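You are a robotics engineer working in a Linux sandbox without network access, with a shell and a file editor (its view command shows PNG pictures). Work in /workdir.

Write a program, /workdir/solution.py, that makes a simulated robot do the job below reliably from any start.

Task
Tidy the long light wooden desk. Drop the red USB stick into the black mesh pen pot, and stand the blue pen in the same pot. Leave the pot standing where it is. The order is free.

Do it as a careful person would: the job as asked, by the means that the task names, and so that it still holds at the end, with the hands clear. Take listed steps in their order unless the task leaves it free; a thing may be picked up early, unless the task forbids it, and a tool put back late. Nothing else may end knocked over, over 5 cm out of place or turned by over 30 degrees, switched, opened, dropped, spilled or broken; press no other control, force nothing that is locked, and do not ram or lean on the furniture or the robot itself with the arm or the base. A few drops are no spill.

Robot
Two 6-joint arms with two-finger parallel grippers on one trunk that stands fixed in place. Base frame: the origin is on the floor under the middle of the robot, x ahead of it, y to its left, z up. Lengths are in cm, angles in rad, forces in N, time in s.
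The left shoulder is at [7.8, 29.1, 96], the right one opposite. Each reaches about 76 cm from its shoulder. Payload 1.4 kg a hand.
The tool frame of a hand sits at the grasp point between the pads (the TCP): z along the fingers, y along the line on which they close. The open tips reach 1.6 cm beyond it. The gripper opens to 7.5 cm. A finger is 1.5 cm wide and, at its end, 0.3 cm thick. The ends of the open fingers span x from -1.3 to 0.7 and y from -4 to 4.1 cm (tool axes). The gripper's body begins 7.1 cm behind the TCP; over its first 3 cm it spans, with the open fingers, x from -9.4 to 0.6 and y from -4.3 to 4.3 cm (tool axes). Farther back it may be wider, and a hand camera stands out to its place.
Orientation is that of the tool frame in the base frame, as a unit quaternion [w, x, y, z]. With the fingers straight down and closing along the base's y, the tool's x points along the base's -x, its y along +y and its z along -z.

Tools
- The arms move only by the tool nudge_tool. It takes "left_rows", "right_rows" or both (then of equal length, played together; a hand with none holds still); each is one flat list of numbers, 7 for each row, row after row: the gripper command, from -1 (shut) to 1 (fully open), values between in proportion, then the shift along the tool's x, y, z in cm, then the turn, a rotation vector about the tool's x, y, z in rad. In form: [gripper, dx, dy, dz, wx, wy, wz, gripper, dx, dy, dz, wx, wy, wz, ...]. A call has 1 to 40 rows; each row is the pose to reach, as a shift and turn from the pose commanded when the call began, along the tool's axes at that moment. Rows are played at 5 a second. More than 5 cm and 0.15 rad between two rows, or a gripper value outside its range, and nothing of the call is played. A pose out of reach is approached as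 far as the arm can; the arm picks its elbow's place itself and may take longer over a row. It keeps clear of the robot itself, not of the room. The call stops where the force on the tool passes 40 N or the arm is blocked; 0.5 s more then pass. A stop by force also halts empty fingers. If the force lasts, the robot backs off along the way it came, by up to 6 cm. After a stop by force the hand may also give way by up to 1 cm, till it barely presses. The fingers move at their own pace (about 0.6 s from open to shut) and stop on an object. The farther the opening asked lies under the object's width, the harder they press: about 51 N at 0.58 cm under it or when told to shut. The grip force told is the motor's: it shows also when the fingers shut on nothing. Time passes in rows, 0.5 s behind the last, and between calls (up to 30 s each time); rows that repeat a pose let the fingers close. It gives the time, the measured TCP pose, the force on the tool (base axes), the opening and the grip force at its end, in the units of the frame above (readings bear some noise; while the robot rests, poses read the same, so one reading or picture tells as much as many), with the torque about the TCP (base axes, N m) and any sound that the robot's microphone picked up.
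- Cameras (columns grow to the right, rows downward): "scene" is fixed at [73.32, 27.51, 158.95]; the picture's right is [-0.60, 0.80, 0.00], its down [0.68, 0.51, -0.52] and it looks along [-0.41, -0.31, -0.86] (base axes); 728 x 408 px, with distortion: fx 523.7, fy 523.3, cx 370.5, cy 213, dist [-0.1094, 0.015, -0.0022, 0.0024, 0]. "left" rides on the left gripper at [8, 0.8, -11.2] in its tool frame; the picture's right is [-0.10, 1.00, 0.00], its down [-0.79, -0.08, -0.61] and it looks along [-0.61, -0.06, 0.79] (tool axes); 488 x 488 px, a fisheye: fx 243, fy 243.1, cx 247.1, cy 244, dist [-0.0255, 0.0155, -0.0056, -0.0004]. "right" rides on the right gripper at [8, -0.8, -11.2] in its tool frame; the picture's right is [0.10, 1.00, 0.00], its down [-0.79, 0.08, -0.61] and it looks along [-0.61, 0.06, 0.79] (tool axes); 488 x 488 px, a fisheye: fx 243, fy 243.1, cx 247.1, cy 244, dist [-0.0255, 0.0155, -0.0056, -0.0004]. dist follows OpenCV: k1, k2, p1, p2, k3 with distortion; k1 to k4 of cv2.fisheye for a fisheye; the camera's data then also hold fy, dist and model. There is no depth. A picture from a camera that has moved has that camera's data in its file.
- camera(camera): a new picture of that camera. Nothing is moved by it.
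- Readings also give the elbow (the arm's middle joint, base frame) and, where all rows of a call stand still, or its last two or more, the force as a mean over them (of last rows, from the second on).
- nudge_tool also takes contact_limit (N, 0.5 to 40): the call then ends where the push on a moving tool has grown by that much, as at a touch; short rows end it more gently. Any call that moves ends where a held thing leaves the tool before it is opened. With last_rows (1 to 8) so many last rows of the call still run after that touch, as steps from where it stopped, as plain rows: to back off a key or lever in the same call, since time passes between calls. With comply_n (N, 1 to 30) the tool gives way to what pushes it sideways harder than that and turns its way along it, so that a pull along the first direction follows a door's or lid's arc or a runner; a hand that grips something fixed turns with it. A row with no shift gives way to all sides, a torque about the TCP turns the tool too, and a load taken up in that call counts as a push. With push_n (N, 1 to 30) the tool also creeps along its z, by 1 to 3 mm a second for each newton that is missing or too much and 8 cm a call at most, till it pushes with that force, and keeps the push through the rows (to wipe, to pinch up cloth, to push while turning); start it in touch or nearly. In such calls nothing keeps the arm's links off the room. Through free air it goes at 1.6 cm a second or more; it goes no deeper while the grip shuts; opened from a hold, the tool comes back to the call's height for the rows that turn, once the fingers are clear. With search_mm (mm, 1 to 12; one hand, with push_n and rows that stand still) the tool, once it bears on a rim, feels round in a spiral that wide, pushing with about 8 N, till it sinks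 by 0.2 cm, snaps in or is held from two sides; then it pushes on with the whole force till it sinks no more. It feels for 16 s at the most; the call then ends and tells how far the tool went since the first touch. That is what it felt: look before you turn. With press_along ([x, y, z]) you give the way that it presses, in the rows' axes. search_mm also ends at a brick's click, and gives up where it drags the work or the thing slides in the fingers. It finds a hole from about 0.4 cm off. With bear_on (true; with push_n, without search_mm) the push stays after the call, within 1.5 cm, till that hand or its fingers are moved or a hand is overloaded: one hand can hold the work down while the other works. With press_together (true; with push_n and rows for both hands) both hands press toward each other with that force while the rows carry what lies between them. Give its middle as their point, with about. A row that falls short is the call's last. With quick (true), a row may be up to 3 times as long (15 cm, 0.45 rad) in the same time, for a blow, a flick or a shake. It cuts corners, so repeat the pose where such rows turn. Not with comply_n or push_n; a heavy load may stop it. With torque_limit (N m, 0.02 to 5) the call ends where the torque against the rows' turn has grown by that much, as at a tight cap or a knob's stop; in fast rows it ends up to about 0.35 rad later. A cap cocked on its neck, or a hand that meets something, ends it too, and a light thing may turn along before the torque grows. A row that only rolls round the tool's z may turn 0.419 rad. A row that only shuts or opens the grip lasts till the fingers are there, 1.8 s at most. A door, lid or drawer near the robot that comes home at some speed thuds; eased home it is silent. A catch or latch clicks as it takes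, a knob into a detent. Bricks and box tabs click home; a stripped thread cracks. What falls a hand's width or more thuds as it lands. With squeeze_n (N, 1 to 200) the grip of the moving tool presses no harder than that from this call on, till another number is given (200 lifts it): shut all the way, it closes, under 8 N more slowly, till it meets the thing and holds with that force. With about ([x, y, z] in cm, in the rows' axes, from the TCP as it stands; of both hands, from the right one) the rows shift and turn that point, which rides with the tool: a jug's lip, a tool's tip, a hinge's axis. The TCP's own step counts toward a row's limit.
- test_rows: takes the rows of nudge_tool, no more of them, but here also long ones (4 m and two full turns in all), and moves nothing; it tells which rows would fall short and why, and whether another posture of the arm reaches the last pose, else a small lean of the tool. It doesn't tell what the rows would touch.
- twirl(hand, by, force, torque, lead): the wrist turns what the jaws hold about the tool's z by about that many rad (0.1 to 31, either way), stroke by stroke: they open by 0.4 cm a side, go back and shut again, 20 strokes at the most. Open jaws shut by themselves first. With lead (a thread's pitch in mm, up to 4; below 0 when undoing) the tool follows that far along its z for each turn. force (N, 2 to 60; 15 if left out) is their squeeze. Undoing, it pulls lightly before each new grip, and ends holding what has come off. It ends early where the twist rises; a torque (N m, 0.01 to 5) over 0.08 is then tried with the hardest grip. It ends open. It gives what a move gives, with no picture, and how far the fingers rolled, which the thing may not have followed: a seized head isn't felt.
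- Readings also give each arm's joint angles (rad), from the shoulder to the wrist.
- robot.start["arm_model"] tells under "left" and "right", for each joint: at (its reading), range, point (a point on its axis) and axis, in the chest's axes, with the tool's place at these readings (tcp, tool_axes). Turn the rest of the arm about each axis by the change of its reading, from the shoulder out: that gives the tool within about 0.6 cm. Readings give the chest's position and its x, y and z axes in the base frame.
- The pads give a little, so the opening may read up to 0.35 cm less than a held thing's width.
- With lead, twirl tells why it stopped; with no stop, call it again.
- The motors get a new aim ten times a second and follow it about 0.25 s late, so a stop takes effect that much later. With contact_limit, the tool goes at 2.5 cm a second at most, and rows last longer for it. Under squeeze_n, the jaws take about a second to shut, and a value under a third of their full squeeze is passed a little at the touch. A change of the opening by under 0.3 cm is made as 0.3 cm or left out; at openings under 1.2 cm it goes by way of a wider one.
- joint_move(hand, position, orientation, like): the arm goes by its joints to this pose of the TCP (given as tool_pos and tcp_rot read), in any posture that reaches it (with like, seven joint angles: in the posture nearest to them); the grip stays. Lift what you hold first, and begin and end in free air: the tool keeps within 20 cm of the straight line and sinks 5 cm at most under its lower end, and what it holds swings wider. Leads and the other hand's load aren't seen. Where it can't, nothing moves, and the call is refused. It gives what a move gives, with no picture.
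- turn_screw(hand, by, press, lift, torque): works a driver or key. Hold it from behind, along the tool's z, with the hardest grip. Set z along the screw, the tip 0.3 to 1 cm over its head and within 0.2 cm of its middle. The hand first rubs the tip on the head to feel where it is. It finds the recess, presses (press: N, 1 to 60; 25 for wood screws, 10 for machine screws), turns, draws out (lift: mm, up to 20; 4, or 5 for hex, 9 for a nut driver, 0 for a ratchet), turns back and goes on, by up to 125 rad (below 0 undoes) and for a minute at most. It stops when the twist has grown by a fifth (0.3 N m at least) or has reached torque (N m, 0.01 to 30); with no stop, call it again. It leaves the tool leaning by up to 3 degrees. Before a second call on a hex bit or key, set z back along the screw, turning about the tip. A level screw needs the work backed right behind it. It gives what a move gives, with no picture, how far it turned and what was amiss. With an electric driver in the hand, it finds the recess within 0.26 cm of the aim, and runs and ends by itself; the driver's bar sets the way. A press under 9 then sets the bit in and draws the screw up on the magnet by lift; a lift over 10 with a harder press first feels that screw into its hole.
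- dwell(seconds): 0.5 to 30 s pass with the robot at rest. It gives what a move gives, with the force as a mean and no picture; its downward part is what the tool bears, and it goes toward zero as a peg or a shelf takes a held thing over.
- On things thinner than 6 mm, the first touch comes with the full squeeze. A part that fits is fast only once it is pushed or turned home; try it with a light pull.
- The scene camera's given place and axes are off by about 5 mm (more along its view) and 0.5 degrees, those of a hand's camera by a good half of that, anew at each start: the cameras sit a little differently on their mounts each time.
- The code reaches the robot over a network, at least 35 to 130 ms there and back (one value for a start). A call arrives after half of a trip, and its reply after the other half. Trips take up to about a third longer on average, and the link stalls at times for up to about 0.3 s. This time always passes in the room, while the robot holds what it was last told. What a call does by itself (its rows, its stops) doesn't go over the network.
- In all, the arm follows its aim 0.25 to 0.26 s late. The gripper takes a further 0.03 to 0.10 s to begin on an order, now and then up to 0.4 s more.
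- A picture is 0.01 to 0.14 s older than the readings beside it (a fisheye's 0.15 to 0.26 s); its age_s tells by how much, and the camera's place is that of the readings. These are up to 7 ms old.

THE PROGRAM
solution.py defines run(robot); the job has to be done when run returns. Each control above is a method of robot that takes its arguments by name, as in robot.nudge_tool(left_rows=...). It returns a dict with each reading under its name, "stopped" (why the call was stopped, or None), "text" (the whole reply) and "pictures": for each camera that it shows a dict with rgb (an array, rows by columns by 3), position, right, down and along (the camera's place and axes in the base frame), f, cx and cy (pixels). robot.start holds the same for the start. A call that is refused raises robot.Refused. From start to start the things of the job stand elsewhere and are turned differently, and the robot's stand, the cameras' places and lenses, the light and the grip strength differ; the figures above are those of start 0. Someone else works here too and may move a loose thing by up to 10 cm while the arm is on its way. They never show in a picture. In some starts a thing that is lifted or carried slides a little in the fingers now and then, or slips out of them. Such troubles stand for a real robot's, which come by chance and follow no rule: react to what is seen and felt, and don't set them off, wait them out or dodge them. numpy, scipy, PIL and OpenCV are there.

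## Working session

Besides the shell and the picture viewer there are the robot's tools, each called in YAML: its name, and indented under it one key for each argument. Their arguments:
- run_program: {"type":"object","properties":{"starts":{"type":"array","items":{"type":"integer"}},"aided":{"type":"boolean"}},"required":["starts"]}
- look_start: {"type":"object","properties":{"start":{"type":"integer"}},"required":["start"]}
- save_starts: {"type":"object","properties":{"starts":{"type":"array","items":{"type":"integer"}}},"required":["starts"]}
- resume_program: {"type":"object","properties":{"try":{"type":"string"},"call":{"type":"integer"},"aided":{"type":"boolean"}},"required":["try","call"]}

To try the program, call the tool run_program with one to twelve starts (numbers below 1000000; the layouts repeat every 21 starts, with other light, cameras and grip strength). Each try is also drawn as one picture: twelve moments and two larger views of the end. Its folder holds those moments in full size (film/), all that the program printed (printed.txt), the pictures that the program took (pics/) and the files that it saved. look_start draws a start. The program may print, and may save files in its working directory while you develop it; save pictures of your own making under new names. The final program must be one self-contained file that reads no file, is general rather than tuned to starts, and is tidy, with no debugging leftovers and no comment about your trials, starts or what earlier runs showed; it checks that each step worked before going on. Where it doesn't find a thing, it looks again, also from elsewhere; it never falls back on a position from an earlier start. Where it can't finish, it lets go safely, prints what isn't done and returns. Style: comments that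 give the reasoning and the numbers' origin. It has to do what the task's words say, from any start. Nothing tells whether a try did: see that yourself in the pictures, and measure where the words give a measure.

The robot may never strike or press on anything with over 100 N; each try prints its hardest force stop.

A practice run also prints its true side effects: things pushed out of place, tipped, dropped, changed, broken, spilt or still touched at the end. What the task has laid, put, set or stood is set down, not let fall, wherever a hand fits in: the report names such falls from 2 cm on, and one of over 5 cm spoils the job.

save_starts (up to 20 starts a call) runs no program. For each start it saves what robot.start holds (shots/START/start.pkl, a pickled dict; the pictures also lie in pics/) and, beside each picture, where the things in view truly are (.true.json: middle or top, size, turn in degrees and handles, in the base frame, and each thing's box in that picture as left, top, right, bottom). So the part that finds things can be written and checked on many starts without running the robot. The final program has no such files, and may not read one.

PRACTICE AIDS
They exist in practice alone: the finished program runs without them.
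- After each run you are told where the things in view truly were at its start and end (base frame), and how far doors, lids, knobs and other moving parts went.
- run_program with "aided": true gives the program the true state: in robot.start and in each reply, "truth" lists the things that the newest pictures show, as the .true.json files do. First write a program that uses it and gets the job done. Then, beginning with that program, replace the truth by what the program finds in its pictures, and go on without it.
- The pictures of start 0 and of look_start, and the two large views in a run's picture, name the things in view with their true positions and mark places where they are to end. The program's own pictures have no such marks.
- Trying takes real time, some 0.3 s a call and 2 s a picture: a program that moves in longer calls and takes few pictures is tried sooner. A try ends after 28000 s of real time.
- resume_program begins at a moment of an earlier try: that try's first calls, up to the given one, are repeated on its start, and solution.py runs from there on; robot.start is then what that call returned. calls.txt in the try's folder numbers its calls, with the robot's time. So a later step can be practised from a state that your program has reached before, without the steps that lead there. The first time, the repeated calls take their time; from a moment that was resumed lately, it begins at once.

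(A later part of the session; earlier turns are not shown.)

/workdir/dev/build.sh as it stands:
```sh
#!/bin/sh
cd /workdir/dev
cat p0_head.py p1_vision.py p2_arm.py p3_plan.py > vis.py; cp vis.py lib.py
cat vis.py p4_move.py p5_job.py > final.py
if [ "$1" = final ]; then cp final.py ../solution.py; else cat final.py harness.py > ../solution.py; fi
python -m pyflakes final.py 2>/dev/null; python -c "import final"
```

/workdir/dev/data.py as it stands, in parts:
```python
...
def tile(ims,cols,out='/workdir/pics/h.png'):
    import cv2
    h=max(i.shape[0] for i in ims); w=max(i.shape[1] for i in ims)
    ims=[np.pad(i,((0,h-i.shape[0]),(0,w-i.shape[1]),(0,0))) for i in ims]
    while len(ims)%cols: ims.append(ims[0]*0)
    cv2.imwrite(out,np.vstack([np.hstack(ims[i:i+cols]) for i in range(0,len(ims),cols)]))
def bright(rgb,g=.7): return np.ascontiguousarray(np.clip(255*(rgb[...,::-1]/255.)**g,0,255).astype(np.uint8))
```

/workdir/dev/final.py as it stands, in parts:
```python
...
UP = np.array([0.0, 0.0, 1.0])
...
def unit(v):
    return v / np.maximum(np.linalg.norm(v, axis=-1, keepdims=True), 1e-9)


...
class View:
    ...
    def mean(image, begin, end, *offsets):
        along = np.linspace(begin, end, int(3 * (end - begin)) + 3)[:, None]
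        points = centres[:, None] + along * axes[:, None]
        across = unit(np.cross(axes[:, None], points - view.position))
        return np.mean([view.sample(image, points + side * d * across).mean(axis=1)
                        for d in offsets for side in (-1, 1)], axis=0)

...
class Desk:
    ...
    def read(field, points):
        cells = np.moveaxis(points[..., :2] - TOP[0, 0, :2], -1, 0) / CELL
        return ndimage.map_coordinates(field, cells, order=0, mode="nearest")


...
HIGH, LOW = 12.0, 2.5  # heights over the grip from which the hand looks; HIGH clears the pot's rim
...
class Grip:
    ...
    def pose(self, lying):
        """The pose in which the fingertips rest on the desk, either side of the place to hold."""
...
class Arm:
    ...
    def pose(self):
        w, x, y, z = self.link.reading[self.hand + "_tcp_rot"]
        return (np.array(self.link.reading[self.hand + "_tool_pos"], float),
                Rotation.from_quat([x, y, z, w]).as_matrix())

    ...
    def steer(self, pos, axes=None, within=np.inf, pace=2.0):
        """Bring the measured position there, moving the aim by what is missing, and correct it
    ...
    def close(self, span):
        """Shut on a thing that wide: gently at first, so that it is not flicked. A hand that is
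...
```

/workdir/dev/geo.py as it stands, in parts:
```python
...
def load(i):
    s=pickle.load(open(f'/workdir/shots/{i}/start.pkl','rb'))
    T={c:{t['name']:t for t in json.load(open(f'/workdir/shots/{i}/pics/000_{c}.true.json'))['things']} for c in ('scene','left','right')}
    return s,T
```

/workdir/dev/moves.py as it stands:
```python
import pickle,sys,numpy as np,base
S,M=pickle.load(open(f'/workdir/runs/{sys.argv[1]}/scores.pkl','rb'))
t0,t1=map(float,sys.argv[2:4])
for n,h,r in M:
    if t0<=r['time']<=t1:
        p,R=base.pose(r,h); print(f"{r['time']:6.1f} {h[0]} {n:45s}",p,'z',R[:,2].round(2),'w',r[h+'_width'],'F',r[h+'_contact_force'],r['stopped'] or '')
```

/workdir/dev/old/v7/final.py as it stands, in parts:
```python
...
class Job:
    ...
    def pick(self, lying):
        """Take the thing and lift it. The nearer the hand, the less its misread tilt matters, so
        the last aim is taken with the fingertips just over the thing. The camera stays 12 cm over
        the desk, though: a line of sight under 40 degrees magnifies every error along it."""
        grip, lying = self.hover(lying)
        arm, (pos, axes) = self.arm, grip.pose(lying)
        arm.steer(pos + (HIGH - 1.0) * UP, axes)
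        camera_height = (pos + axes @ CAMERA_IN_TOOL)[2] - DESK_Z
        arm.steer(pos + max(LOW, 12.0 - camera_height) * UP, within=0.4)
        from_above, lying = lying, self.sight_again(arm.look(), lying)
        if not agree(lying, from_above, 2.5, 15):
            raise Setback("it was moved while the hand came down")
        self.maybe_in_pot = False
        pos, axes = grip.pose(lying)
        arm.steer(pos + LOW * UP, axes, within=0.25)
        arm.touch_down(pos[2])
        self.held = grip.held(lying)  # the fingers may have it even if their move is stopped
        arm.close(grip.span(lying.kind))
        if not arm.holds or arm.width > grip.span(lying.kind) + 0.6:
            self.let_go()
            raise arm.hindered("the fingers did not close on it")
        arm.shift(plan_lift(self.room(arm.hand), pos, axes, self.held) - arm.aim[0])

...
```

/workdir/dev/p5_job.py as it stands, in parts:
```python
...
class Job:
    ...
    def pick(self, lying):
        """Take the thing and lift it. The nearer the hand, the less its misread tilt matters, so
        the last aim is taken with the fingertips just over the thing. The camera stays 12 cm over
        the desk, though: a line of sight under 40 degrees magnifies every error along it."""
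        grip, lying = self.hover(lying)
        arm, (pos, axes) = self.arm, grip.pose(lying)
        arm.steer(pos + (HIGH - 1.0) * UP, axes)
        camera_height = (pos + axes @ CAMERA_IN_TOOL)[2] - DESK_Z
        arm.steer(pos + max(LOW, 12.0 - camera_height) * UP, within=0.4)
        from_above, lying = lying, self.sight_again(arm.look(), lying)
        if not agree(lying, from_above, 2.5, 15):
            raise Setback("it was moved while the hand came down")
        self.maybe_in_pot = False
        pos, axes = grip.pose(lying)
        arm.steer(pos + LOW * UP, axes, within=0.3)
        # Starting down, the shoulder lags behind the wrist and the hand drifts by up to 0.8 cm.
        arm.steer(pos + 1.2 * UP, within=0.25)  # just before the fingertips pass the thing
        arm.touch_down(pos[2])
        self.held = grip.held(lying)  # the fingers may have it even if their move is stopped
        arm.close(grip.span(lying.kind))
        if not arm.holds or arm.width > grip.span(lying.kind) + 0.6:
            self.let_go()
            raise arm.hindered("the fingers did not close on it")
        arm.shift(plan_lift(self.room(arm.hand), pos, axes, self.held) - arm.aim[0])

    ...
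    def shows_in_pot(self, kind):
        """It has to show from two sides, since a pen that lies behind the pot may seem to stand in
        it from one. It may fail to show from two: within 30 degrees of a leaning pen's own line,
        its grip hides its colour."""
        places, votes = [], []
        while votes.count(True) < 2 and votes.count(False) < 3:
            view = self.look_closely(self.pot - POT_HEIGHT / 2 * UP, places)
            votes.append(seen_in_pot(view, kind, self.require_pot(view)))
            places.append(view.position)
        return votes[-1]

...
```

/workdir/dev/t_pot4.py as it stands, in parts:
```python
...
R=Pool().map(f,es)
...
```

```bash
cd /workdir/dev; echo 508; python3 moves.py 046_start508 8 55 | cut -c1-170; echo 453; python3 moves.py 046_start453 85 150 | cut -c1-170; python3 - <<'E'
import pickle,numpy as np
for r in ('229',):
    S,M=pickle.load(open(f'/workdir/runs/046_start{r}/scores.pkl','rb')); L=pickle.load(open(f'/workdir/runs/046_start{r}/log.pkl','rb'))
    for n,k,s,i,b in S: print(r,L[i]['reading']['time'],L[i]['cam'],n,k,round(s,2),np.round(b,2))
E
```

```text
508
  10.8 r travel<go<go_to_pose<hover<pick               [ 56.96 -26.26  84.01] z [ 0.04 -0.07 -1.  ] w 4.01 F [-9.8, -2.1, -0.2] 
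  11.8 r shift<steer<pick                              [ 57.27 -25.7   82.85] z [ 0.04 -0.08 -1.  ] w 4.01 F [-6.4, -2.7, 1.3] 
  13.5 r shift<steer<pick                              [ 57.3  -25.39  74.3 ] z [ 0.04 -0.07 -1.  ] w 4.01 F [-5.2, -1.2, 2.7] 
  14.5 r shift<steer<pick                              [ 56.46 -25.62  73.09] z [ 0.02 -0.08 -1.  ] w 4.01 F [-1.0, 0.1, -0.7] 
  15.2 r shift<steer<pick                              [ 56.97 -25.65  74.15] z [ 0.02 -0.08 -1.  ] w 4.01 F [-2.4, -0.7, -1.0] 
  16.0 r shift<steer<pick                              [ 57.28 -25.56  73.8 ] z [ 0.04 -0.07 -1.  ] w 4.01 F [-7.1, -1.8, 1.8] 
  16.8 r shift<steer<pick                              [ 57.37 -25.48  72.89] z [ 0.04 -0.07 -1.  ] w 4.01 F [5.3, 1.1, 0.2] 
  17.6 r shift<steer<pick                              [ 56.66 -25.76  72.07] z [ 0.02 -0.08 -1.  ] w 4.01 F [2.3, 0.4, -0.9] 
  18.3 r shift<steer<pick                              [ 56.64 -25.77  72.42] z [ 0.02 -0.08 -1.  ] w 4.01 F [-3.5, 0.0, -0.1] 
  19.1 r shift<sink<touch_down<pick                    [ 56.73 -25.76  72.44] z [ 0.02 -0.08 -1.  ] w 4.01 F [-4.8, -0.2, 1.0] 
  19.8 r shift<sink<touch_down<pick                    [ 56.92 -25.72  72.42] z [ 0.03 -0.08 -1.  ] w 4.01 F [-9.5, -1.5, 2.6] 
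  23.3 r set_opening<close<pick                        [ 57.17 -25.69  72.6 ] z [ 0.04 -0.08 -1.  ] w 0.0 F [-4.4, -1.5, 1.4] 
  24.7 r set_opening<close<pick                        [ 57.17 -25.69  72.6 ] z [ 0.04 -0.08 -1.  ] w 0.0 F [-4.8, -0.8, 0.6] 
  27.1 r set_opening<let_go<pick                       [ 57.16 -25.59  72.65] z [ 0.04 -0.08 -1.  ] w 1.33 F [-0.4, -0.6, 0.0] 
  29.2 r shift<back_off<recover                        [ 56.76 -25.89  82.88] z [ 0.02 -0.08 -1.  ] w 1.33 F [4.5, 1.1, -2.4] 
  36.0 r travel<go<look_closely<locate                 [ 51.35 -26.25  91.91] z [ 0.26  0.01 -0.97] w 1.33 F [-5.7, -1.1, -0.5] 
  40.2 r travel<go<go_to_pose<hover<pick               [ 57.44 -24.6   84.11] z [ 0.14 -0.03 -0.99] w 4.01 F [-9.0, -0.1, 0.1] 
  41.4 r shift<steer<pick                              [ 57.82 -25.54  83.01] z [ 0.13 -0.03 -0.99] w 4.01 F [-2.4, 0.3, 1.3] 
  43.1 r shift<steer<pick                              [ 58.05 -25.66  74.38] z [ 0.14 -0.04 -0.99] w 4.01 F [-0.5, 0.9, 2.0] 
  44.1 r shift<steer<pick                              [ 57.59 -25.64  73.77] z [ 0.13 -0.04 -0.99] w 4.01 F [2.0, 0.2, 0.5] 
  44.8 r shift<steer<pick                              [ 57.53 -25.71  72.95] z [ 0.13 -0.04 -0.99] w 4.01 F [-11.0, 0.1, 1.6] 
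  45.6 r shift<steer<pick                              [ 58.21 -25.69  73.08] z [ 0.14 -0.04 -0.99] w 4.01 F [-6.7, 0.2, 1.4] 
  46.5 r shift<steer<pick                              [ 57.9  -25.72  72.63] z [ 0.13 -0.04 -0.99] w 4.01 F [9.1, -0.1, -1.1] 
  47.3 r shift<sink<touch_down<pick                    [ 57.95 -25.72  72.56] z [ 0.14 -0.04 -0.99] w 4.01 F [0.9, 0.8, 1.6] 
  48.0 r shift<sink<touch_down<pick                    [ 58.08 -25.69  72.48] z [ 0.14 -0.04 -0.99] w 4.01 F [0.9, 0.0, 2.2] 
  51.0 r set_opening<close<pick                        [ 57.96 -25.77  72.08] z [ 0.14 -0.04 -0.99] w 1.77 F [-3.4, 0.7, 1.1] 
  52.3 r set_opening<close<pick                        [ 57.97 -25.76  72.08] z [ 0.14 -0.04 -0.99] w 1.7 F [2.8, 0.4, 0.6] 
  54.5 r shift<pick                                    [ 57.43 -25.67  82.53] z [ 0.11 -0.04 -0.99] w 1.7 F [2.5, 0.4, -2.4] 
453
  85.4 l travel<go<look_closely<locate                 [54.53 16.82 89.  ] z [ 0.49  0.   -0.87] w 4.9 F [6.7, -1.2, 0.7] 
  94.2 l travel<go<go_to_pose<hover<pick               [63.75 20.3  84.52] z [ 0.24 -0.32 -0.92] w 4.9 F [8.4, 0.4, 0.6] 
  95.5 l shift<steer<pick                              [63.56 21.71 83.08] z [ 0.23 -0.32 -0.92] w 4.9 F [-6.7, -1.3, 0.7] 
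  97.5 l shift<steer<pick                              [63.93 21.71 74.53] z [ 0.24 -0.32 -0.92] w 4.9 F [-10.2, -0.5, 3.9] 
  98.5 l shift<steer<pick                              [62.49 21.54 72.89] z [ 0.21 -0.32 -0.92] w 4.9 F [-7.0, -2.1, 0.4] 
  99.5 l shift<steer<pick                              [63.48 21.69 75.24] z [ 0.22 -0.32 -0.92] w 4.9 F [-4.9, -0.9, 0.0] 
 100.2 l shift<steer<pick                              [62.92 21.75 74.14] z [ 0.21 -0.32 -0.92] w 4.9 F [9.3, 0.0, -2.0] 
 101.0 l shift<steer<pick                              [63.6  21.76 74.33] z [ 0.23 -0.32 -0.92] w 4.9 F [-1.3, -0.4, 1.2] 
 101.8 l shift<steer<pick                              [62.89 21.76 72.61] z [ 0.22 -0.32 -0.92] w 4.9 F [-2.5, -0.3, 2.2] 
 102.5 l shift<steer<pick                              [62.87 21.68 72.78] z [ 0.22 -0.32 -0.92] w 4.9 F [-3.5, 0.5, -0.4] 
 103.3 l shift<sink<touch_down<pick                    [62.86 21.68 72.73] z [ 0.22 -0.32 -0.92] w 4.9 F [-6.4, -0.1, 1.6] 
 104.1 l shift<sink<touch_down<pick                    [62.95 21.7  72.66] z [ 0.22 -0.32 -0.92] w 4.9 F [-8.6, 0.3, 2.1] 
 104.8 l shift<close<pick                              [63.03 21.75 72.57] z [ 0.22 -0.32 -0.92] w 4.92 F [-8.4, -1.0, 3.0] 
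 109.0 l set_opening<close<pick                        [63.78 21.7  72.94] z [ 0.25 -0.34 -0.91] w 0.0 F [2.8, 0.6, 1.8] 
 110.5 l set_opening<close<pick                        [63.78 21.7  72.94] z [ 0.25 -0.34 -0.91] w 0.0 F [2.7, 0.2, 2.6] 
 112.0 l set_opening<let_go<pick                       [63.84 21.67 73.11] z [ 0.25 -0.34 -0.91] w 1.3 F [-2.9, -0.6, 1.5] 
 114.2 l shift<back_off<recover                        [62.69 21.71 82.05] z [ 0.2  -0.33 -0.92] w 1.3 F [10.5, 0.1, -1.9] 
 119.6 l travel<go<look_closely<locate                 [30.65 26.38 99.36] z [ 0.31 -0.22 -0.92] w 1.3 F [3.1, 1.1, 2.6] 
 122.8 l travel<go<look_closely<locate                 [53.92 17.59 89.88] z [ 0.5  -0.   -0.87] w 1.3 F [-7.1, 2.5, -1.3] 
 131.9 l travel<go<go_to_pose<hover<pick               [63.9  20.31 84.31] z [ 0.25 -0.13 -0.96] w 3.19 F [-6.9, 1.1, 0.5] 
 133.2 l shift<steer<pick                              [63.03 20.96 81.88] z [ 0.22 -0.13 -0.97] w 3.19 F [-10.3, -0.8, -1.5] 
 134.7 l shift<steer<pick                              [64.01 21.44 75.95] z [ 0.25 -0.13 -0.96] w 3.19 F [3.8, -1.3, 0.9] 
 135.7 l shift<steer<pick                              [63.19 21.4  73.83] z [ 0.23 -0.13 -0.96] w 3.19 F [-3.9, -0.2, 1.3] 
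 136.7 l shift<steer<pick                              [62.99 21.58 73.67] z [ 0.23 -0.13 -0.96] w 3.19 F [4.7, -1.0, -1.0] 
 137.5 l shift<steer<pick                              [62.73 21.68 73.68] z [ 0.22 -0.13 -0.97] w 3.19 F [14.7, -0.6, -4.2] 
 138.3 l shift<steer<pick                              [63.16 21.65 74.62] z [ 0.23 -0.13 -0.97] w 3.19 F [-4.7, -0.7, 0.2] 
 139.2 l shift<steer<pick                              [63.72 21.67 74.63] z [ 0.25 -0.13 -0.96] w 3.19 F [1.3, -0.9, 1.7] 
 140.2 l shift<steer<pick                              [62.83 21.85 72.65] z [ 0.24 -0.13 -0.96] w 3.19 F [-3.2, 0.3, 1.9] 
 141.0 l shift<steer<pick                              [62.83 21.77 72.83] z [ 0.24 -0.13 -0.96] w 3.19 F [-8.1, 0.2, 0.5] 
 141.7 l shift<sink<touch_down<pick                    [62.85 21.82 72.79] z [ 0.24 -0.13 -0.96] w 3.19 F [-9.3, 0.2, 3.2] 
 142.5 l shift<sink<touch_down<pick                    [62.86 21.77 72.48] z [ 0.24 -0.13 -0.96] w 3.19 F [1.4, -0.5, 0.3] 
 143.3 l shift<sink<touch_down<pick                    [62.97 21.77 72.34] z [ 0.24 -0.13 -0.96] w 3.19 F [-4.5, 1.1, 0.7] 
 144.1 l shift<sink<touch_down<pick                    [63.03 21.77 72.29] z [ 0.24 -0.13 -0.96] w 3.19 F [-6.8, 0.8, 4.6] 
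 144.8 l shift<sink<touch_down<pick                    [63.06 21.84 72.24] z [ 0.24 -0.13 -0.96] w 3.22 F [-15.5, 0.6, 7.5] 
 147.8 l set_opening<close<pick                        [63.34 21.74 72.06] z [ 0.25 -0.14 -0.96] w 0.82 F [-3.7, 0.3, 3.4] 
 149.1 l set_opening<close<pick                        [63.34 21.74 72.06] z [ 0.25 -0.14 -0.96] w 0.82 F [-3.9, 0.0, 3.8] 
229 4.4 right find_pot<survey<put_in_pot  2.37 [ 44.93 -10.99  79.8    0.     0.  ]
229 4.4 scene find_lying<locate<put_in_pot USB stick 0.65 [ 58.97 -18.28  70.5    1.89]
229 10.9 right find_lying<sight_again<hover USB stick 0.76 [ 60.73 -16.22  70.5    1.88]
229 10.9 right fit_pot<sight_pot<hover  1.55 [ 4.826e+01 -1.101e+01  8.177e+01 -0.000e+00 -7.000e-02]
229 20.7 right find_lying<sight_again<hover USB stick 0.76 [ 60.46 -16.2   70.5    1.89]
229 20.7 right fit_pot<sight_pot<hover  1.6 [ 4.604e+01 -9.360e+00  7.965e+01 -3.000e-02 -4.000e-02]
229 24.0 right find_lying<sight_again<pick USB stick 0.74 [ 59.56 -16.33  70.5    1.87]
229 41.0 right fit_pot<sight_pot<require_pot  2.56 [ 4.538e+01 -8.780e+00  8.129e+01 -5.000e-02 -3.000e-02]
229 44.3 right fit_pot<place<put_in_pot  2.58 [ 4.525e+01 -9.010e+00  8.105e+01 -4.000e-02 -3.000e-02]
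229 52.4 right fit_pot<sight_pot<require_pot  2.49 [ 4.591e+01 -8.870e+00  8.081e+01 -7.000e-02 -5.000e-02]
229 58.1 left fit_pot<sight_pot<require_pot  2.43 [ 4.471e+01 -1.124e+01  8.049e+01 -1.000e-02  8.000e-02]
229 61.8 scene find_lying<locate<put_in_pot pen 0.65 [48.03  8.66 70.5   3.96]
229 67.1 left find_lying<sight_again<hover pen 0.81 [48.67  8.36 70.5   3.98]
229 67.1 left fit_pot<sight_pot<hover  1.17 [ 4.729e+01  2.390e+00  8.023e+01 -4.000e-02  3.000e-02]
229 70.7 left find_lying<sight_again<pick pen 0.87 [56.15  5.47 70.5   4.06]
229 77.4 left find_lying<locate<put_in_pot pen 0.73 [56.57  4.2  70.5   4.1 ]
229 83.4 left find_lying<sight_again<hover pen 0.81 [55.96  5.04 70.5   4.08]
229 83.4 left fit_pot<sight_pot<hover  1.93 [ 4.523e+01 -1.025e+01  8.039e+01  1.000e-02  8.000e-02]
229 87.6 left find_lying<sight_again<pick pen 0.84 [55.94  5.5  70.5   4.1 ]
229 100.5 left pen_in_hand<check_hold<place  0.75 [ 0.24  0.03 -0.21  0.02]
229 106.4 left fit_pot<sight_pot<require_pot  2.29 [ 4.448e+01 -1.155e+01  8.091e+01 -1.000e-02  8.000e-02]
229 109.2 left pen_in_hand<check_hold<place  0.85 [-0.27 -0.02  0.01 -0.01]
229 111.9 left fit_pot<place<put_in_pot  1.14 [ 4.687e+01 -1.295e+01  8.069e+01  8.000e-02 -4.000e-02]
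229 113.8 left pen_in_hand<check_hold<place  0.84 [ 0.24 -0.    0.07  0.  ]
229 121.2 left fit_pot<sight_pot<require_pot  2.14 [ 4.461e+01 -1.145e+01  8.069e+01 -1.000e-02  9.000e-02]
229 124.0 left pen_in_hand<check_hold<place  0.84 [-0.15 -0.01 -0.05  0.  ]
229 126.6 left fit_pot<place<put_in_pot  1.09 [ 4.564e+01 -1.329e+01  8.063e+01  3.000e-02 -7.000e-02]
229 141.5 left fit_pot<sight_pot<require_pot  2.44 [ 4.541e+01 -1.267e+01  8.060e+01 -1.000e-02  7.000e-02]
229 141.5 left seen_in_pot<shows_in_pot<put_in_pot pen 0.45 [ 2.28  2.23  0.5  -1.  ]
229 146.9 right fit_pot<sight_pot<require_pot  2.39 [ 4.665e+01 -1.018e+01  8.135e+01 -8.000e-02 -4.000e-02]
229 146.9 right seen_in_pot<shows_in_pot<put_in_pot pen 0.5 [ 6.25  4.52  1.95 -1.  ]
```

```bash
cd /workdir/dev; python3 - <<'E'
s=open('p5_job.py').read()
a='''        arm.steer(pos + LOW * UP, axes, within=0.3)
        # Starting down, the shoulder lags behind the wrist and the hand drifts by up to 0.8 cm.
        arm.steer(pos + 1.2 * UP, within=0.25)  # just before the fingertips pass the thing
'''
assert a in s; open('p5_job.py','w').write(s.replace(a,'        arm.steer(pos + LOW * UP, axes, within=0.25)\n'))
E
./build.sh final; cat > t_close.py <<'E'
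import pickle,glob,sys,os,numpy as np,base,data,cv2
from final import *
from geo import load
A=[];ims=[];K=[];keep=[]
for d in sorted(sum((glob.glob('/workdir/runs/'+p) for p in ['01[5-8]*','02[0256]*','046*']),[])):
    if not os.path.exists(d+'/scores.pkl'): continue
    S,M=pickle.load(open(d+'/scores.pkl','rb')); L=pickle.load(open(d+'/log.pkl','rb'))
    T=np.array(load(int(d.split('start')[-1])%21)[1]['scene']['pen pot']['centre'])
    for j,(n,k,s,i,b) in enumerate(S):
        if n.startswith('fit_pot<place') and S[j-1][0].startswith('pen_in_hand'):
            far=np.array(S[j-2][4][:3]); e=L[i]; p,R=base.pose(e['reading'],e['cam']); f=unit(R[:,2]*[1,1,0]); sd=np.cross(UP,f)
            A.append((np.degrees(np.arccos(-R[2,2])),s,(np.array(b[:3])-T)@f,(far-T)@f,(np.array(b[:3])-T)@sd,(far-T)@sd,e['pic']['position'][2]))
            keep.append((d[-12:],e,far,T,L[0:3],A[-1]))
            if A[-1][0]>78 and len(ims)<12:
                im=data.bright(e['pic']['rgb'])[:244]; cv2.putText(im,f'{d[-12:]} {A[-1][0]:.0f} s{s:.1f} {A[-1][2]:.1f}',(5,235),0,.55,(0,255,255),1); ims.append(im)
    z=None;st=[]
    for n,h,r in M+[('',"left",None)]:
        if 'sink<place' in n: st.append(round(z-r[h+'_tool_pos'][2],2))
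        elif st: K.append(st); st=[]
        if r: z=r[h+'_tool_pos'][2]
A=np.array(A); pickle.dump(keep,open('close.pkl','wb')); print(len(A))
for lo,hi in ((0,62),(62,68),(68,73),(73,78),(78,83),(83,120)):
    m=(A[:,0]>=lo)&(A[:,0]<hi)
    if m.any(): print('tilt',lo,hi,m.sum(),'score %.2f..%.2f'%(A[m,1].min(),np.median(A[m,1])),'along: close %.1f+-%.1f far %.1f+-%.1f'%(A[m,2].mean(),A[m,2].std(),A[m,3].mean(),A[m,3].std()),'side: close %.1f far %.1f'%(A[m,4].std(),A[m,5].std()),'cam z %.1f'%A[m,6].mean())
print(A[A[:,0]>73].round(1))
data.tile(ims,3,'/tmp/close.png')
print('sinks',len(K),'lengths',np.bincount([len(k) for k in K])); print('first step pct',np.percentile([k[0] for k in K],[1,5,25,50]))
for k in K:
    if len(k)>5 or k[0]<.2: print(k)
E
python3 t_close.py
```

```text
110
tilt 0 62 18 score 1.70..1.92 along: close 0.9+-0.7 far 0.8+-0.7 side: close 0.7 far 0.8 cam z 88.9
tilt 62 68 31 score 1.18..1.52 along: close 0.5+-0.6 far 0.4+-0.6 side: close 0.8 far 0.9 cam z 86.5
tilt 68 73 25 score 1.02..1.36 along: close 0.2+-0.4 far 0.0+-0.5 side: close 0.7 far 0.7 cam z 85.1
tilt 73 78 13 score 0.94..1.21 along: close 0.3+-0.6 far 0.2+-0.6 side: close 1.2 far 1.1 cam z 84.5
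tilt 78 83 17 score 0.76..1.18 along: close 0.7+-0.6 far 0.1+-0.5 side: close 0.7 far 0.7 cam z 82.3
tilt 83 120 6 score 0.86..0.98 along: close 1.4+-1.3 far 0.3+-0.8 side: close 1.0 far 1.1 cam z 80.6
[[78.1  1.3  1.4  0.9 -0.4  0.3 82.2]
 [73.3  1.4 -0.1 -0.3 -0.6 -0.4 84.3]
 [75.4  1.3  0.5 -0.1  0.6  0.3 83. ]
 [73.7  1.2  0.8  0.7 -0.3 -0.9 84.8]
 [75.5  0.9 -0.4 -0.3  2.8  2.1 88. ]
 [77.5  1.3  0.1 -0.4 -0.9 -1.5 83.2]
 [76.6  1.  -0.9 -0.4  2.4  2.2 86.2]
 [83.5  0.9  0.6  1.7  0.6  0.9 80.4]
 [77.7  1.3  1.3  1.3 -0.  -0.4 83.6]
 [79.8  1.2  0.6 -0.4 -0.4  0.2 81.6]
 [79.7  1.3  0.5 -0.3  0.1  0.  82.3]
 [74.9  1.  -0.3 -0.1 -0.7 -1.3 85.4]
 [83.4  0.9  1.9 -0.1  0.2  1.  79.8]
 [77.9  1.2  0.9  0.5 -1.  -0.2 84.1]
 [81.1  1.2  0.9  0.1  0.1  0.3 81.6]
 [76.1  1.2  0.5  0.5  0.1 -0.5 82.8]
 [81.   0.9  2.2 -0.6  0.4  0.9 80.2]
 [81.2  0.8  0.6  0.   0.1  0.2 82. ]
 [82.5  1.2  0.7 -0.1  0.1  0.2 81.3]
 [74.6  1.2  0.   0.1 -0.5 -0.9 84.2]
 [77.5  1.3  0.1  0.1  0.2 -0.3 83.5]
 [80.4  1.2  1.3  0.3 -0.2  0.5 81.7]
 [83.   0.9  1.1 -0.6 -0.4  0.9 80.2]
 [80.3  1.2  0.9  0.6 -0.4 -0.5 82.6]
 [78.4  1.3 -0.  -0.5 -0.6 -0.8 82.7]
 [86.3  0.9  0.4 -0.1  0.8  0.5 80. ]
 [81.6  1.2  0.7 -0.   0.1  0.4 81.9]
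 [80.3  1.3  1.4  0.9  0.6  1.1 83. ]
 [79.5  1.1  0.1 -0.2 -0.1 -0.5 83.5]
 [75.2  1.1  1.   1.3 -1.3 -0.8 85.5]
 [80.8  1.1 -0.6 -0.   2.5  2.  85.3]
 [86.9  1.1  2.8  0.  -1.7 -1.7 81.4]
 [85.7  1.1  2.9  0.8 -1.3 -1.3 81.1]
 [80.5  1.3  0.8  0.6 -0.7 -0.5 82.7]
 [79.4  1.1 -0.1  0.1 -0.3 -0.5 84.2]
 [84.8  1.  -0.5 -0.6  0.3  0.7 80.7]]
sinks 107 lengths [ 0  0  5 29 50 16  4  0  0  2  1]
first step pct [-0.0188  0.064   0.4     0.45  ]
[0.48, 0.36, 0.69, 0.15, 0.21, 0.46]
[0.02, 0.02]
[-0.02, 0.01]
[-0.03, 0.04]
[0.12, 0.01, 0.08]
[0.04, 0.03]
[0.42, 0.43, 0.42, 0.14, -0.01, 0.05]
[0.0, -0.02]
[0.45, 0.4, 0.38, 0.41, 0.3, 0.45]
[0.5, 0.36, 0.4, 0.14, -0.02, 0.09]
[0.48, 0.39, 0.3, 0.57, 0.29, 0.41, 0.43, -0.01, -0.01]
[0.03, 0.56, 0.38, 0.35, 0.45, 0.13, 0.44, 0.05, -0.05]
[0.38, 0.24, 0.1, 0.04, 0.11, 0.06, 0.13, 0.04, 0.11, 0.07]
```

View /tmp/close.png

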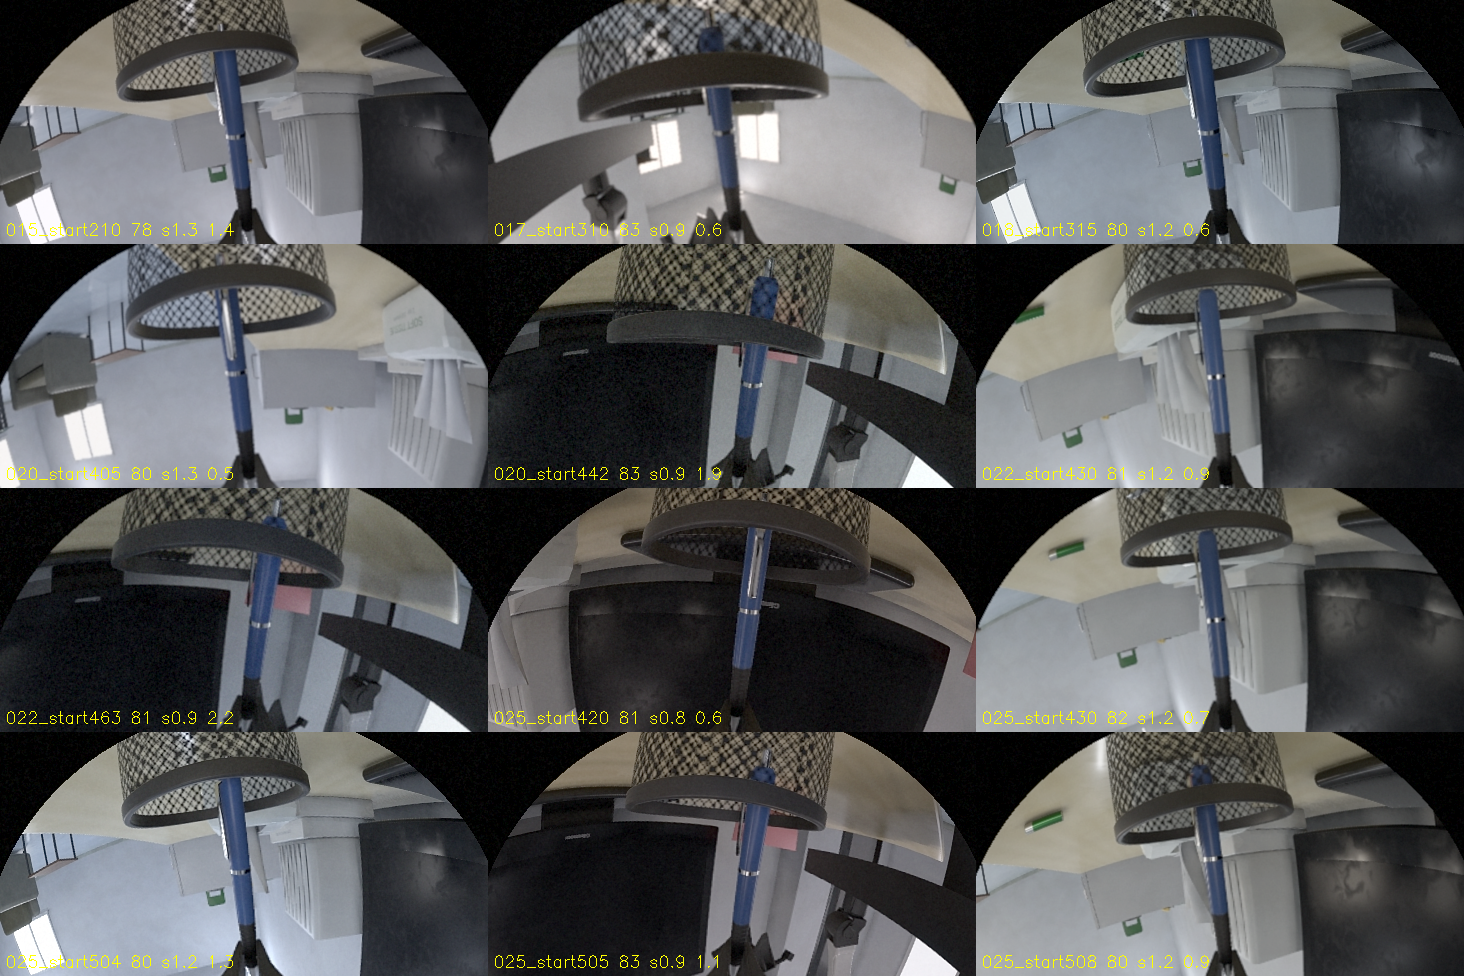

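```bash
cd /workdir/dev && cat p5_job.py
```

```text
# ------------------------------------------------------------------ the job

ROUNDS = 12  # for each thing; every slip, and every time that it is moved, costs one
# A close look takes in some 30 cm round its spot, so these cover all that the arms reach.
SEARCH_SPOTS = [np.array([x, y, DESK_Z]) for x in (48.0, 28.0) for y in (0.0, -25.0, 25.0)]


def agree(a, b, distance, degrees):
    """Whether two sightings of a lying thing differ by less than that."""
    parallel = abs(dot(a.axis, b.axis)) > np.cos(np.radians(degrees))
    return parallel and apart(a.centre, b.centre) < distance


class Job:
    """One arm works at a time while the other rests."""

    def __init__(self, robot):
        self.link = Link(robot)
        self.arms = {hand: Arm(self.link, hand) for hand in HANDS}
        self.arm = self.arms["left"]  # the one at work
        self.pot = None  # the middle of its rim
        self.desk = None
        self.held = None
        self.last_seen = None  # where the thing in work last lay
        self.maybe_in_pot = False

    def room(self, hand):
        """The surroundings of this arm, with the other at rest."""
        arm, other = self.arms[hand], self.arms[HANDS[hand == "left"]]
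        return Surroundings(arm.linkage, other.linkage.spheres(resting(other.hand)),
                            self.pot, self.desk, arm.bad_postures)

    def rooms(self):
        return {hand: self.room(hand) for hand in HANDS}

    def rest(self, hands=HANDS):
        for hand in hands:
            if not np.allclose(self.arms[hand].angles, resting(hand), atol=0.1):
                self.arm = self.arms[hand]
                self.arm.travel(self.room(hand), resting(hand))

    def go(self, hand, angles):
        self.rest(set(HANDS) - {hand})
        self.arm = self.arms[hand]
        self.arm.travel(self.room(hand), angles, self.held and self.held.points)

    def go_to_pose(self, hand, pos, axes):
        self.go(hand, self.arms[hand].linkage.inverse(pos, axes))

    def back_off(self):
        """Straight up, the way the hand came down, until it and its load are clear of the pot.
        A slip can stop this move too, so it is tried more than once."""
        for _ in range(3):
            points = np.vstack([HAND[:, :3], self.held.points]) if self.held else HAND[:, :3]
            missing = RIM_Z + 3.0 - to_base(*self.arm.pose, points)[:, 2].min()
            try:
                if missing > 1.0:
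                    self.arm.shift(missing * UP)
                return
            except Setback as setback:
                print(f"Backing off: {setback}.")

    def look_closely(self, spot, earlier=()):
        """A picture of the spot by the hand that has the most room there, or None."""
        plans = {hand: plan_look(self.room(hand), spot, earlier) for hand in HANDS}
        hand = min(HANDS, key=lambda each: plans[each][1] + 0.5 * (each != self.arm.hand))
        if plans[hand][1] >= FORBIDDEN:
            return None
        self.go(hand, plans[hand][0])
        return self.arm.look()

    def close_looks(self, spots):
        return filter(None, map(self.look_closely, spots))

    def survey(self):
        """Find the pot and map the desk. The first picture shows what the resting arms hide."""
        self.rest()
        views = [self.link.picture(camera) for camera in CAMERAS]
        views.append(self.link.picture("scene", self.link.robot.start))
        fixed = [view for view in views if not view.fisheye]
        for view in chain(fixed, self.close_looks(SEARCH_SPOTS)):
            pot = find_pot(view)
            if pot is not None:
                self.pot, self.desk = pot, Desk(views, pot)
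                return
        raise Setback("the pot is nowhere to be seen")

    def sight_pot(self, view, least=POT_SEEN):
        """The rim as the hand's camera shows it, or None. Hand and scene camera disagree by up to
        3.5 cm; more means that the pot has been moved, and that the plan no longer holds."""
        rim = fit_pot(view, self.pot, least=least)
        if rim is not None and apart(rim, self.pot) > 5.0:
            self.pot[:2] = rim[:2]
            raise Setback("the pot is not where it was seen before")
        return rim

    def require_pot(self, view):
        """The same where the pot has to show. If it does not, the scene camera seeks it anew."""
        rim = view and self.sight_pot(view)
        if rim is None:
            elsewhere = find_pot(self.link.picture("scene"))
            self.pot = self.pot if elsewhere is None else elsewhere
            raise self.arm.hindered("the pot does not show from there")
        return rim

    def locate(self, kind):
        """Look for the thing: at first from afar, later where it last lay, then all over."""
        if self.last_seen is None:
            self.rest()
            first = map(self.link.picture, CAMERAS)
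        else:
            first = self.close_looks([self.last_seen])
        for view in chain(first, self.close_looks(SEARCH_SPOTS)):
            lying = find_lying(view, kind)
            if lying:
                self.last_seen = lying.centre
                return lying
        self.last_seen = None
        raise Setback("it is nowhere to be seen")

    def sight_again(self, view, lying):
        seen = find_lying(view, lying.kind)
        if seen is None:
            raise self.arm.hindered("it does not show under the hand")
        self.last_seen = seen.centre
        return seen

    def hover(self, lying):
        """Bring a hand over the thing. Plan anew if its camera shows the thing elsewhere or the
        grip tighter than planned; each time less is asked, since no two looks agree fully."""
        for leeway in (0.5, 2.0, FORBIDDEN / 2):
            hand, grip = plan_grip(self.rooms(), lying)
            bearable = grip_cost(self.room(hand), grip, lying) + leeway
            pos, axes = grip.pose(lying)
            self.arms[hand].opening = grip.opening(lying.kind)
            self.go_to_pose(hand, pos + HIGH * UP, axes)
            view, planned = self.arm.look(), lying
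            lying = self.sight_again(view, planned)
            # Where the hand may meet the pot, one picture of both tells their distance best.
            rim = self.sight_pot(view, POT_WHOLE) if apart(lying.centre, self.pot) < 20.0 else None
            if rim is not None:
                self.pot[:2] = rim[:2]
            roomy = grip_cost(self.room(hand), grip, lying) < bearable
            if roomy and agree(lying, planned, 4.0, 20):
                return grip, lying
        raise Setback("the looks do not agree on where it lies")

    def pick(self, lying):
        """Take the thing and lift it. The nearer the hand, the less its misread tilt matters, so
        the last aim is taken with the fingertips just over the thing. The camera stays 12 cm over
        the desk, though: a line of sight under 40 degrees magnifies every error along it."""
        grip, lying = self.hover(lying)
        arm, (pos, axes) = self.arm, grip.pose(lying)
        arm.steer(pos + (HIGH - 1.0) * UP, axes)
        camera_height = (pos + axes @ CAMERA_IN_TOOL)[2] - DESK_Z
        arm.steer(pos + max(LOW, 12.0 - camera_height) * UP, within=0.4)
        from_above, lying = lying, self.sight_again(arm.look(), lying)
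        if not agree(lying, from_above, 2.5, 15):
            raise Setback("it was moved while the hand came down")
        self.maybe_in_pot = False
        pos, axes = grip.pose(lying)
        arm.steer(pos + LOW * UP, axes, within=0.25)
        arm.touch_down(pos[2])
        self.held = grip.held(lying)  # the fingers may have it even if their move is stopped
        arm.close(grip.span(lying.kind))
        if not arm.holds or arm.width > grip.span(lying.kind) + 0.6:
            self.let_go()
            raise arm.hindered("the fingers did not close on it")
        arm.shift(plan_lift(self.room(arm.hand), pos, axes, self.held) - arm.aim[0])

    def check_hold(self):
        """Make sure that the thing is still held, and see how the pen sits in the fingers now."""
        if not self.arm.holds:
            raise Setback("it slipped out of the fingers")
        if self.held.kind is PEN:
            pen = pen_in_hand(self.arm.look(), self.arm.pose, self.held)
            if pen is None:
                self.regrip()
            self.held = pen

    def let_go(self):
        """Open just enough to free the thing, so that the fingers sweep against nothing."""
        self.arm.set_opening(self.arm.width + 1.3)
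        self.held = None

    def lay_down(self):
        self.back_off()
        pos, axes = plan_lay_down(self.rooms(), self.arm.hand, self.held)
        self.go_to_pose(self.arm.hand, pos + HIGH * UP, axes)
        self.last_seen = pos + axes @ self.held.centre
        self.arm.steer(pos + LOW * UP)
        self.arm.touch_down(pos[2])
        self.arm.shift(0.6 * UP)  # eases the push, or the hand would jump down as it opens
        self.let_go()
        self.back_off()

    def regrip(self):
        self.lay_down()
        raise Setback("it was laid down for a better grip")

    def place(self):
        """Bring the held thing into the pot and let go. The pot is sighted by the camera of the
        same hand, so the hand's misreading drops out as the thing closes in on it."""
        arm = self.arm
        self.check_hold()
        planned = self.held
        axes, cost = plan_drop(self.room(arm.hand), planned)
        if cost >= FORBIDDEN:
            self.regrip()
        self.maybe_in_pot = True
        self.go_to_pose(arm.hand, *pot_look(planned, self.pot, axes))
        rim = self.require_pot(arm.look())
        rim[2] = max(rim[2], RIM_Z)  # seen from the side, a misread tilt may put it too low
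        arm.steer(way_in(planned, rim, axes)[0], axes)
        self.check_hold()
        if abs(self.held.swing - planned.swing) > np.radians(12):  # it would lean against the wall
            raise Setback("it swung in the fingers")
        arm.steer(way_in(self.held, rim, arm.pose[1])[0], within=0.4)
        arm.steer(way_in(self.held, rim, arm.pose[1])[1])
        # This close, the pot's foot may lie outside the picture and the rim show edge-on.
        from_afar, rim = rim, fit_pot(arm.look(), rim, spread=1.0, least=POT_SEEN / 2)
        if rim is None or apart(rim, from_afar) > 2.5:
            raise arm.hindered("it is not over the middle of the pot")
        _, part, last = way_in(self.held, rim, arm.pose[1])
        arm.steer(part, within=0.3)
        arm.steer(last + (1.5 if self.held.kind is PEN else 0.0) * UP, pace=1.0)
        if self.held.kind is PEN:  # it may meet the stick, up to 1.8 cm high, before the floor
            arm.sink(last[2] + 0.2)
        self.let_go()
        arm.shift(4.0 * UP - 6.0 * arm.aim[1][:, 2])  # back along the fingers, and up off the pen
        self.back_off()

    def shows_in_pot(self, kind):
        """It has to show from two sides, since a pen that lies behind the pot may seem to stand in
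        it from one. It may fail to show from two: within 30 degrees of a leaning pen's own line,
        its grip hides its colour."""
        places, votes = [], []
        while votes.count(True) < 2 and votes.count(False) < 3:
            view = self.look_closely(self.pot - POT_HEIGHT / 2 * UP, places)
            votes.append(seen_in_pot(view, kind, self.require_pot(view)))
            places.append(view.position)
        return votes[-1]

    def put_in_pot(self, kind):
        """Work on the thing until it shows in the pot; tells whether it does."""
        self.last_seen, self.maybe_in_pot = None, False
        for _ in range(ROUNDS):
            try:
                if self.desk is None:
                    self.survey()
                if self.held is None:
                    if self.maybe_in_pot and self.shows_in_pot(kind):
                        return True
                    self.pick(self.locate(kind))
                self.place()
            except Setback as setback:
                print(f"The {kind.name}: {setback}.")
                self.recover()
        return False

    def recover(self):
        self.back_off()
        if not self.arm.holds:
            self.held = None

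    def withdraw(self):
        """Lay down what is still held and rest both arms; tells whether that worked."""
        for _ in range(3):
            try:
                if self.held:
                    self.lay_down()
                self.rest()
                return True
            except Setback as setback:
                print(f"Withdrawing: {setback}.")
                self.recover()
        return False


def run(robot):
    job = Job(robot)
    for kind in (USB, PEN):
        if job.held is None and job.put_in_pot(kind):
            print(f"The {kind.name} is in the pot.")
        else:
            print(f"Not done: the {kind.name} is not in the pot.")
        if not job.withdraw():
            print("Not done: the hands are not clear.")
```

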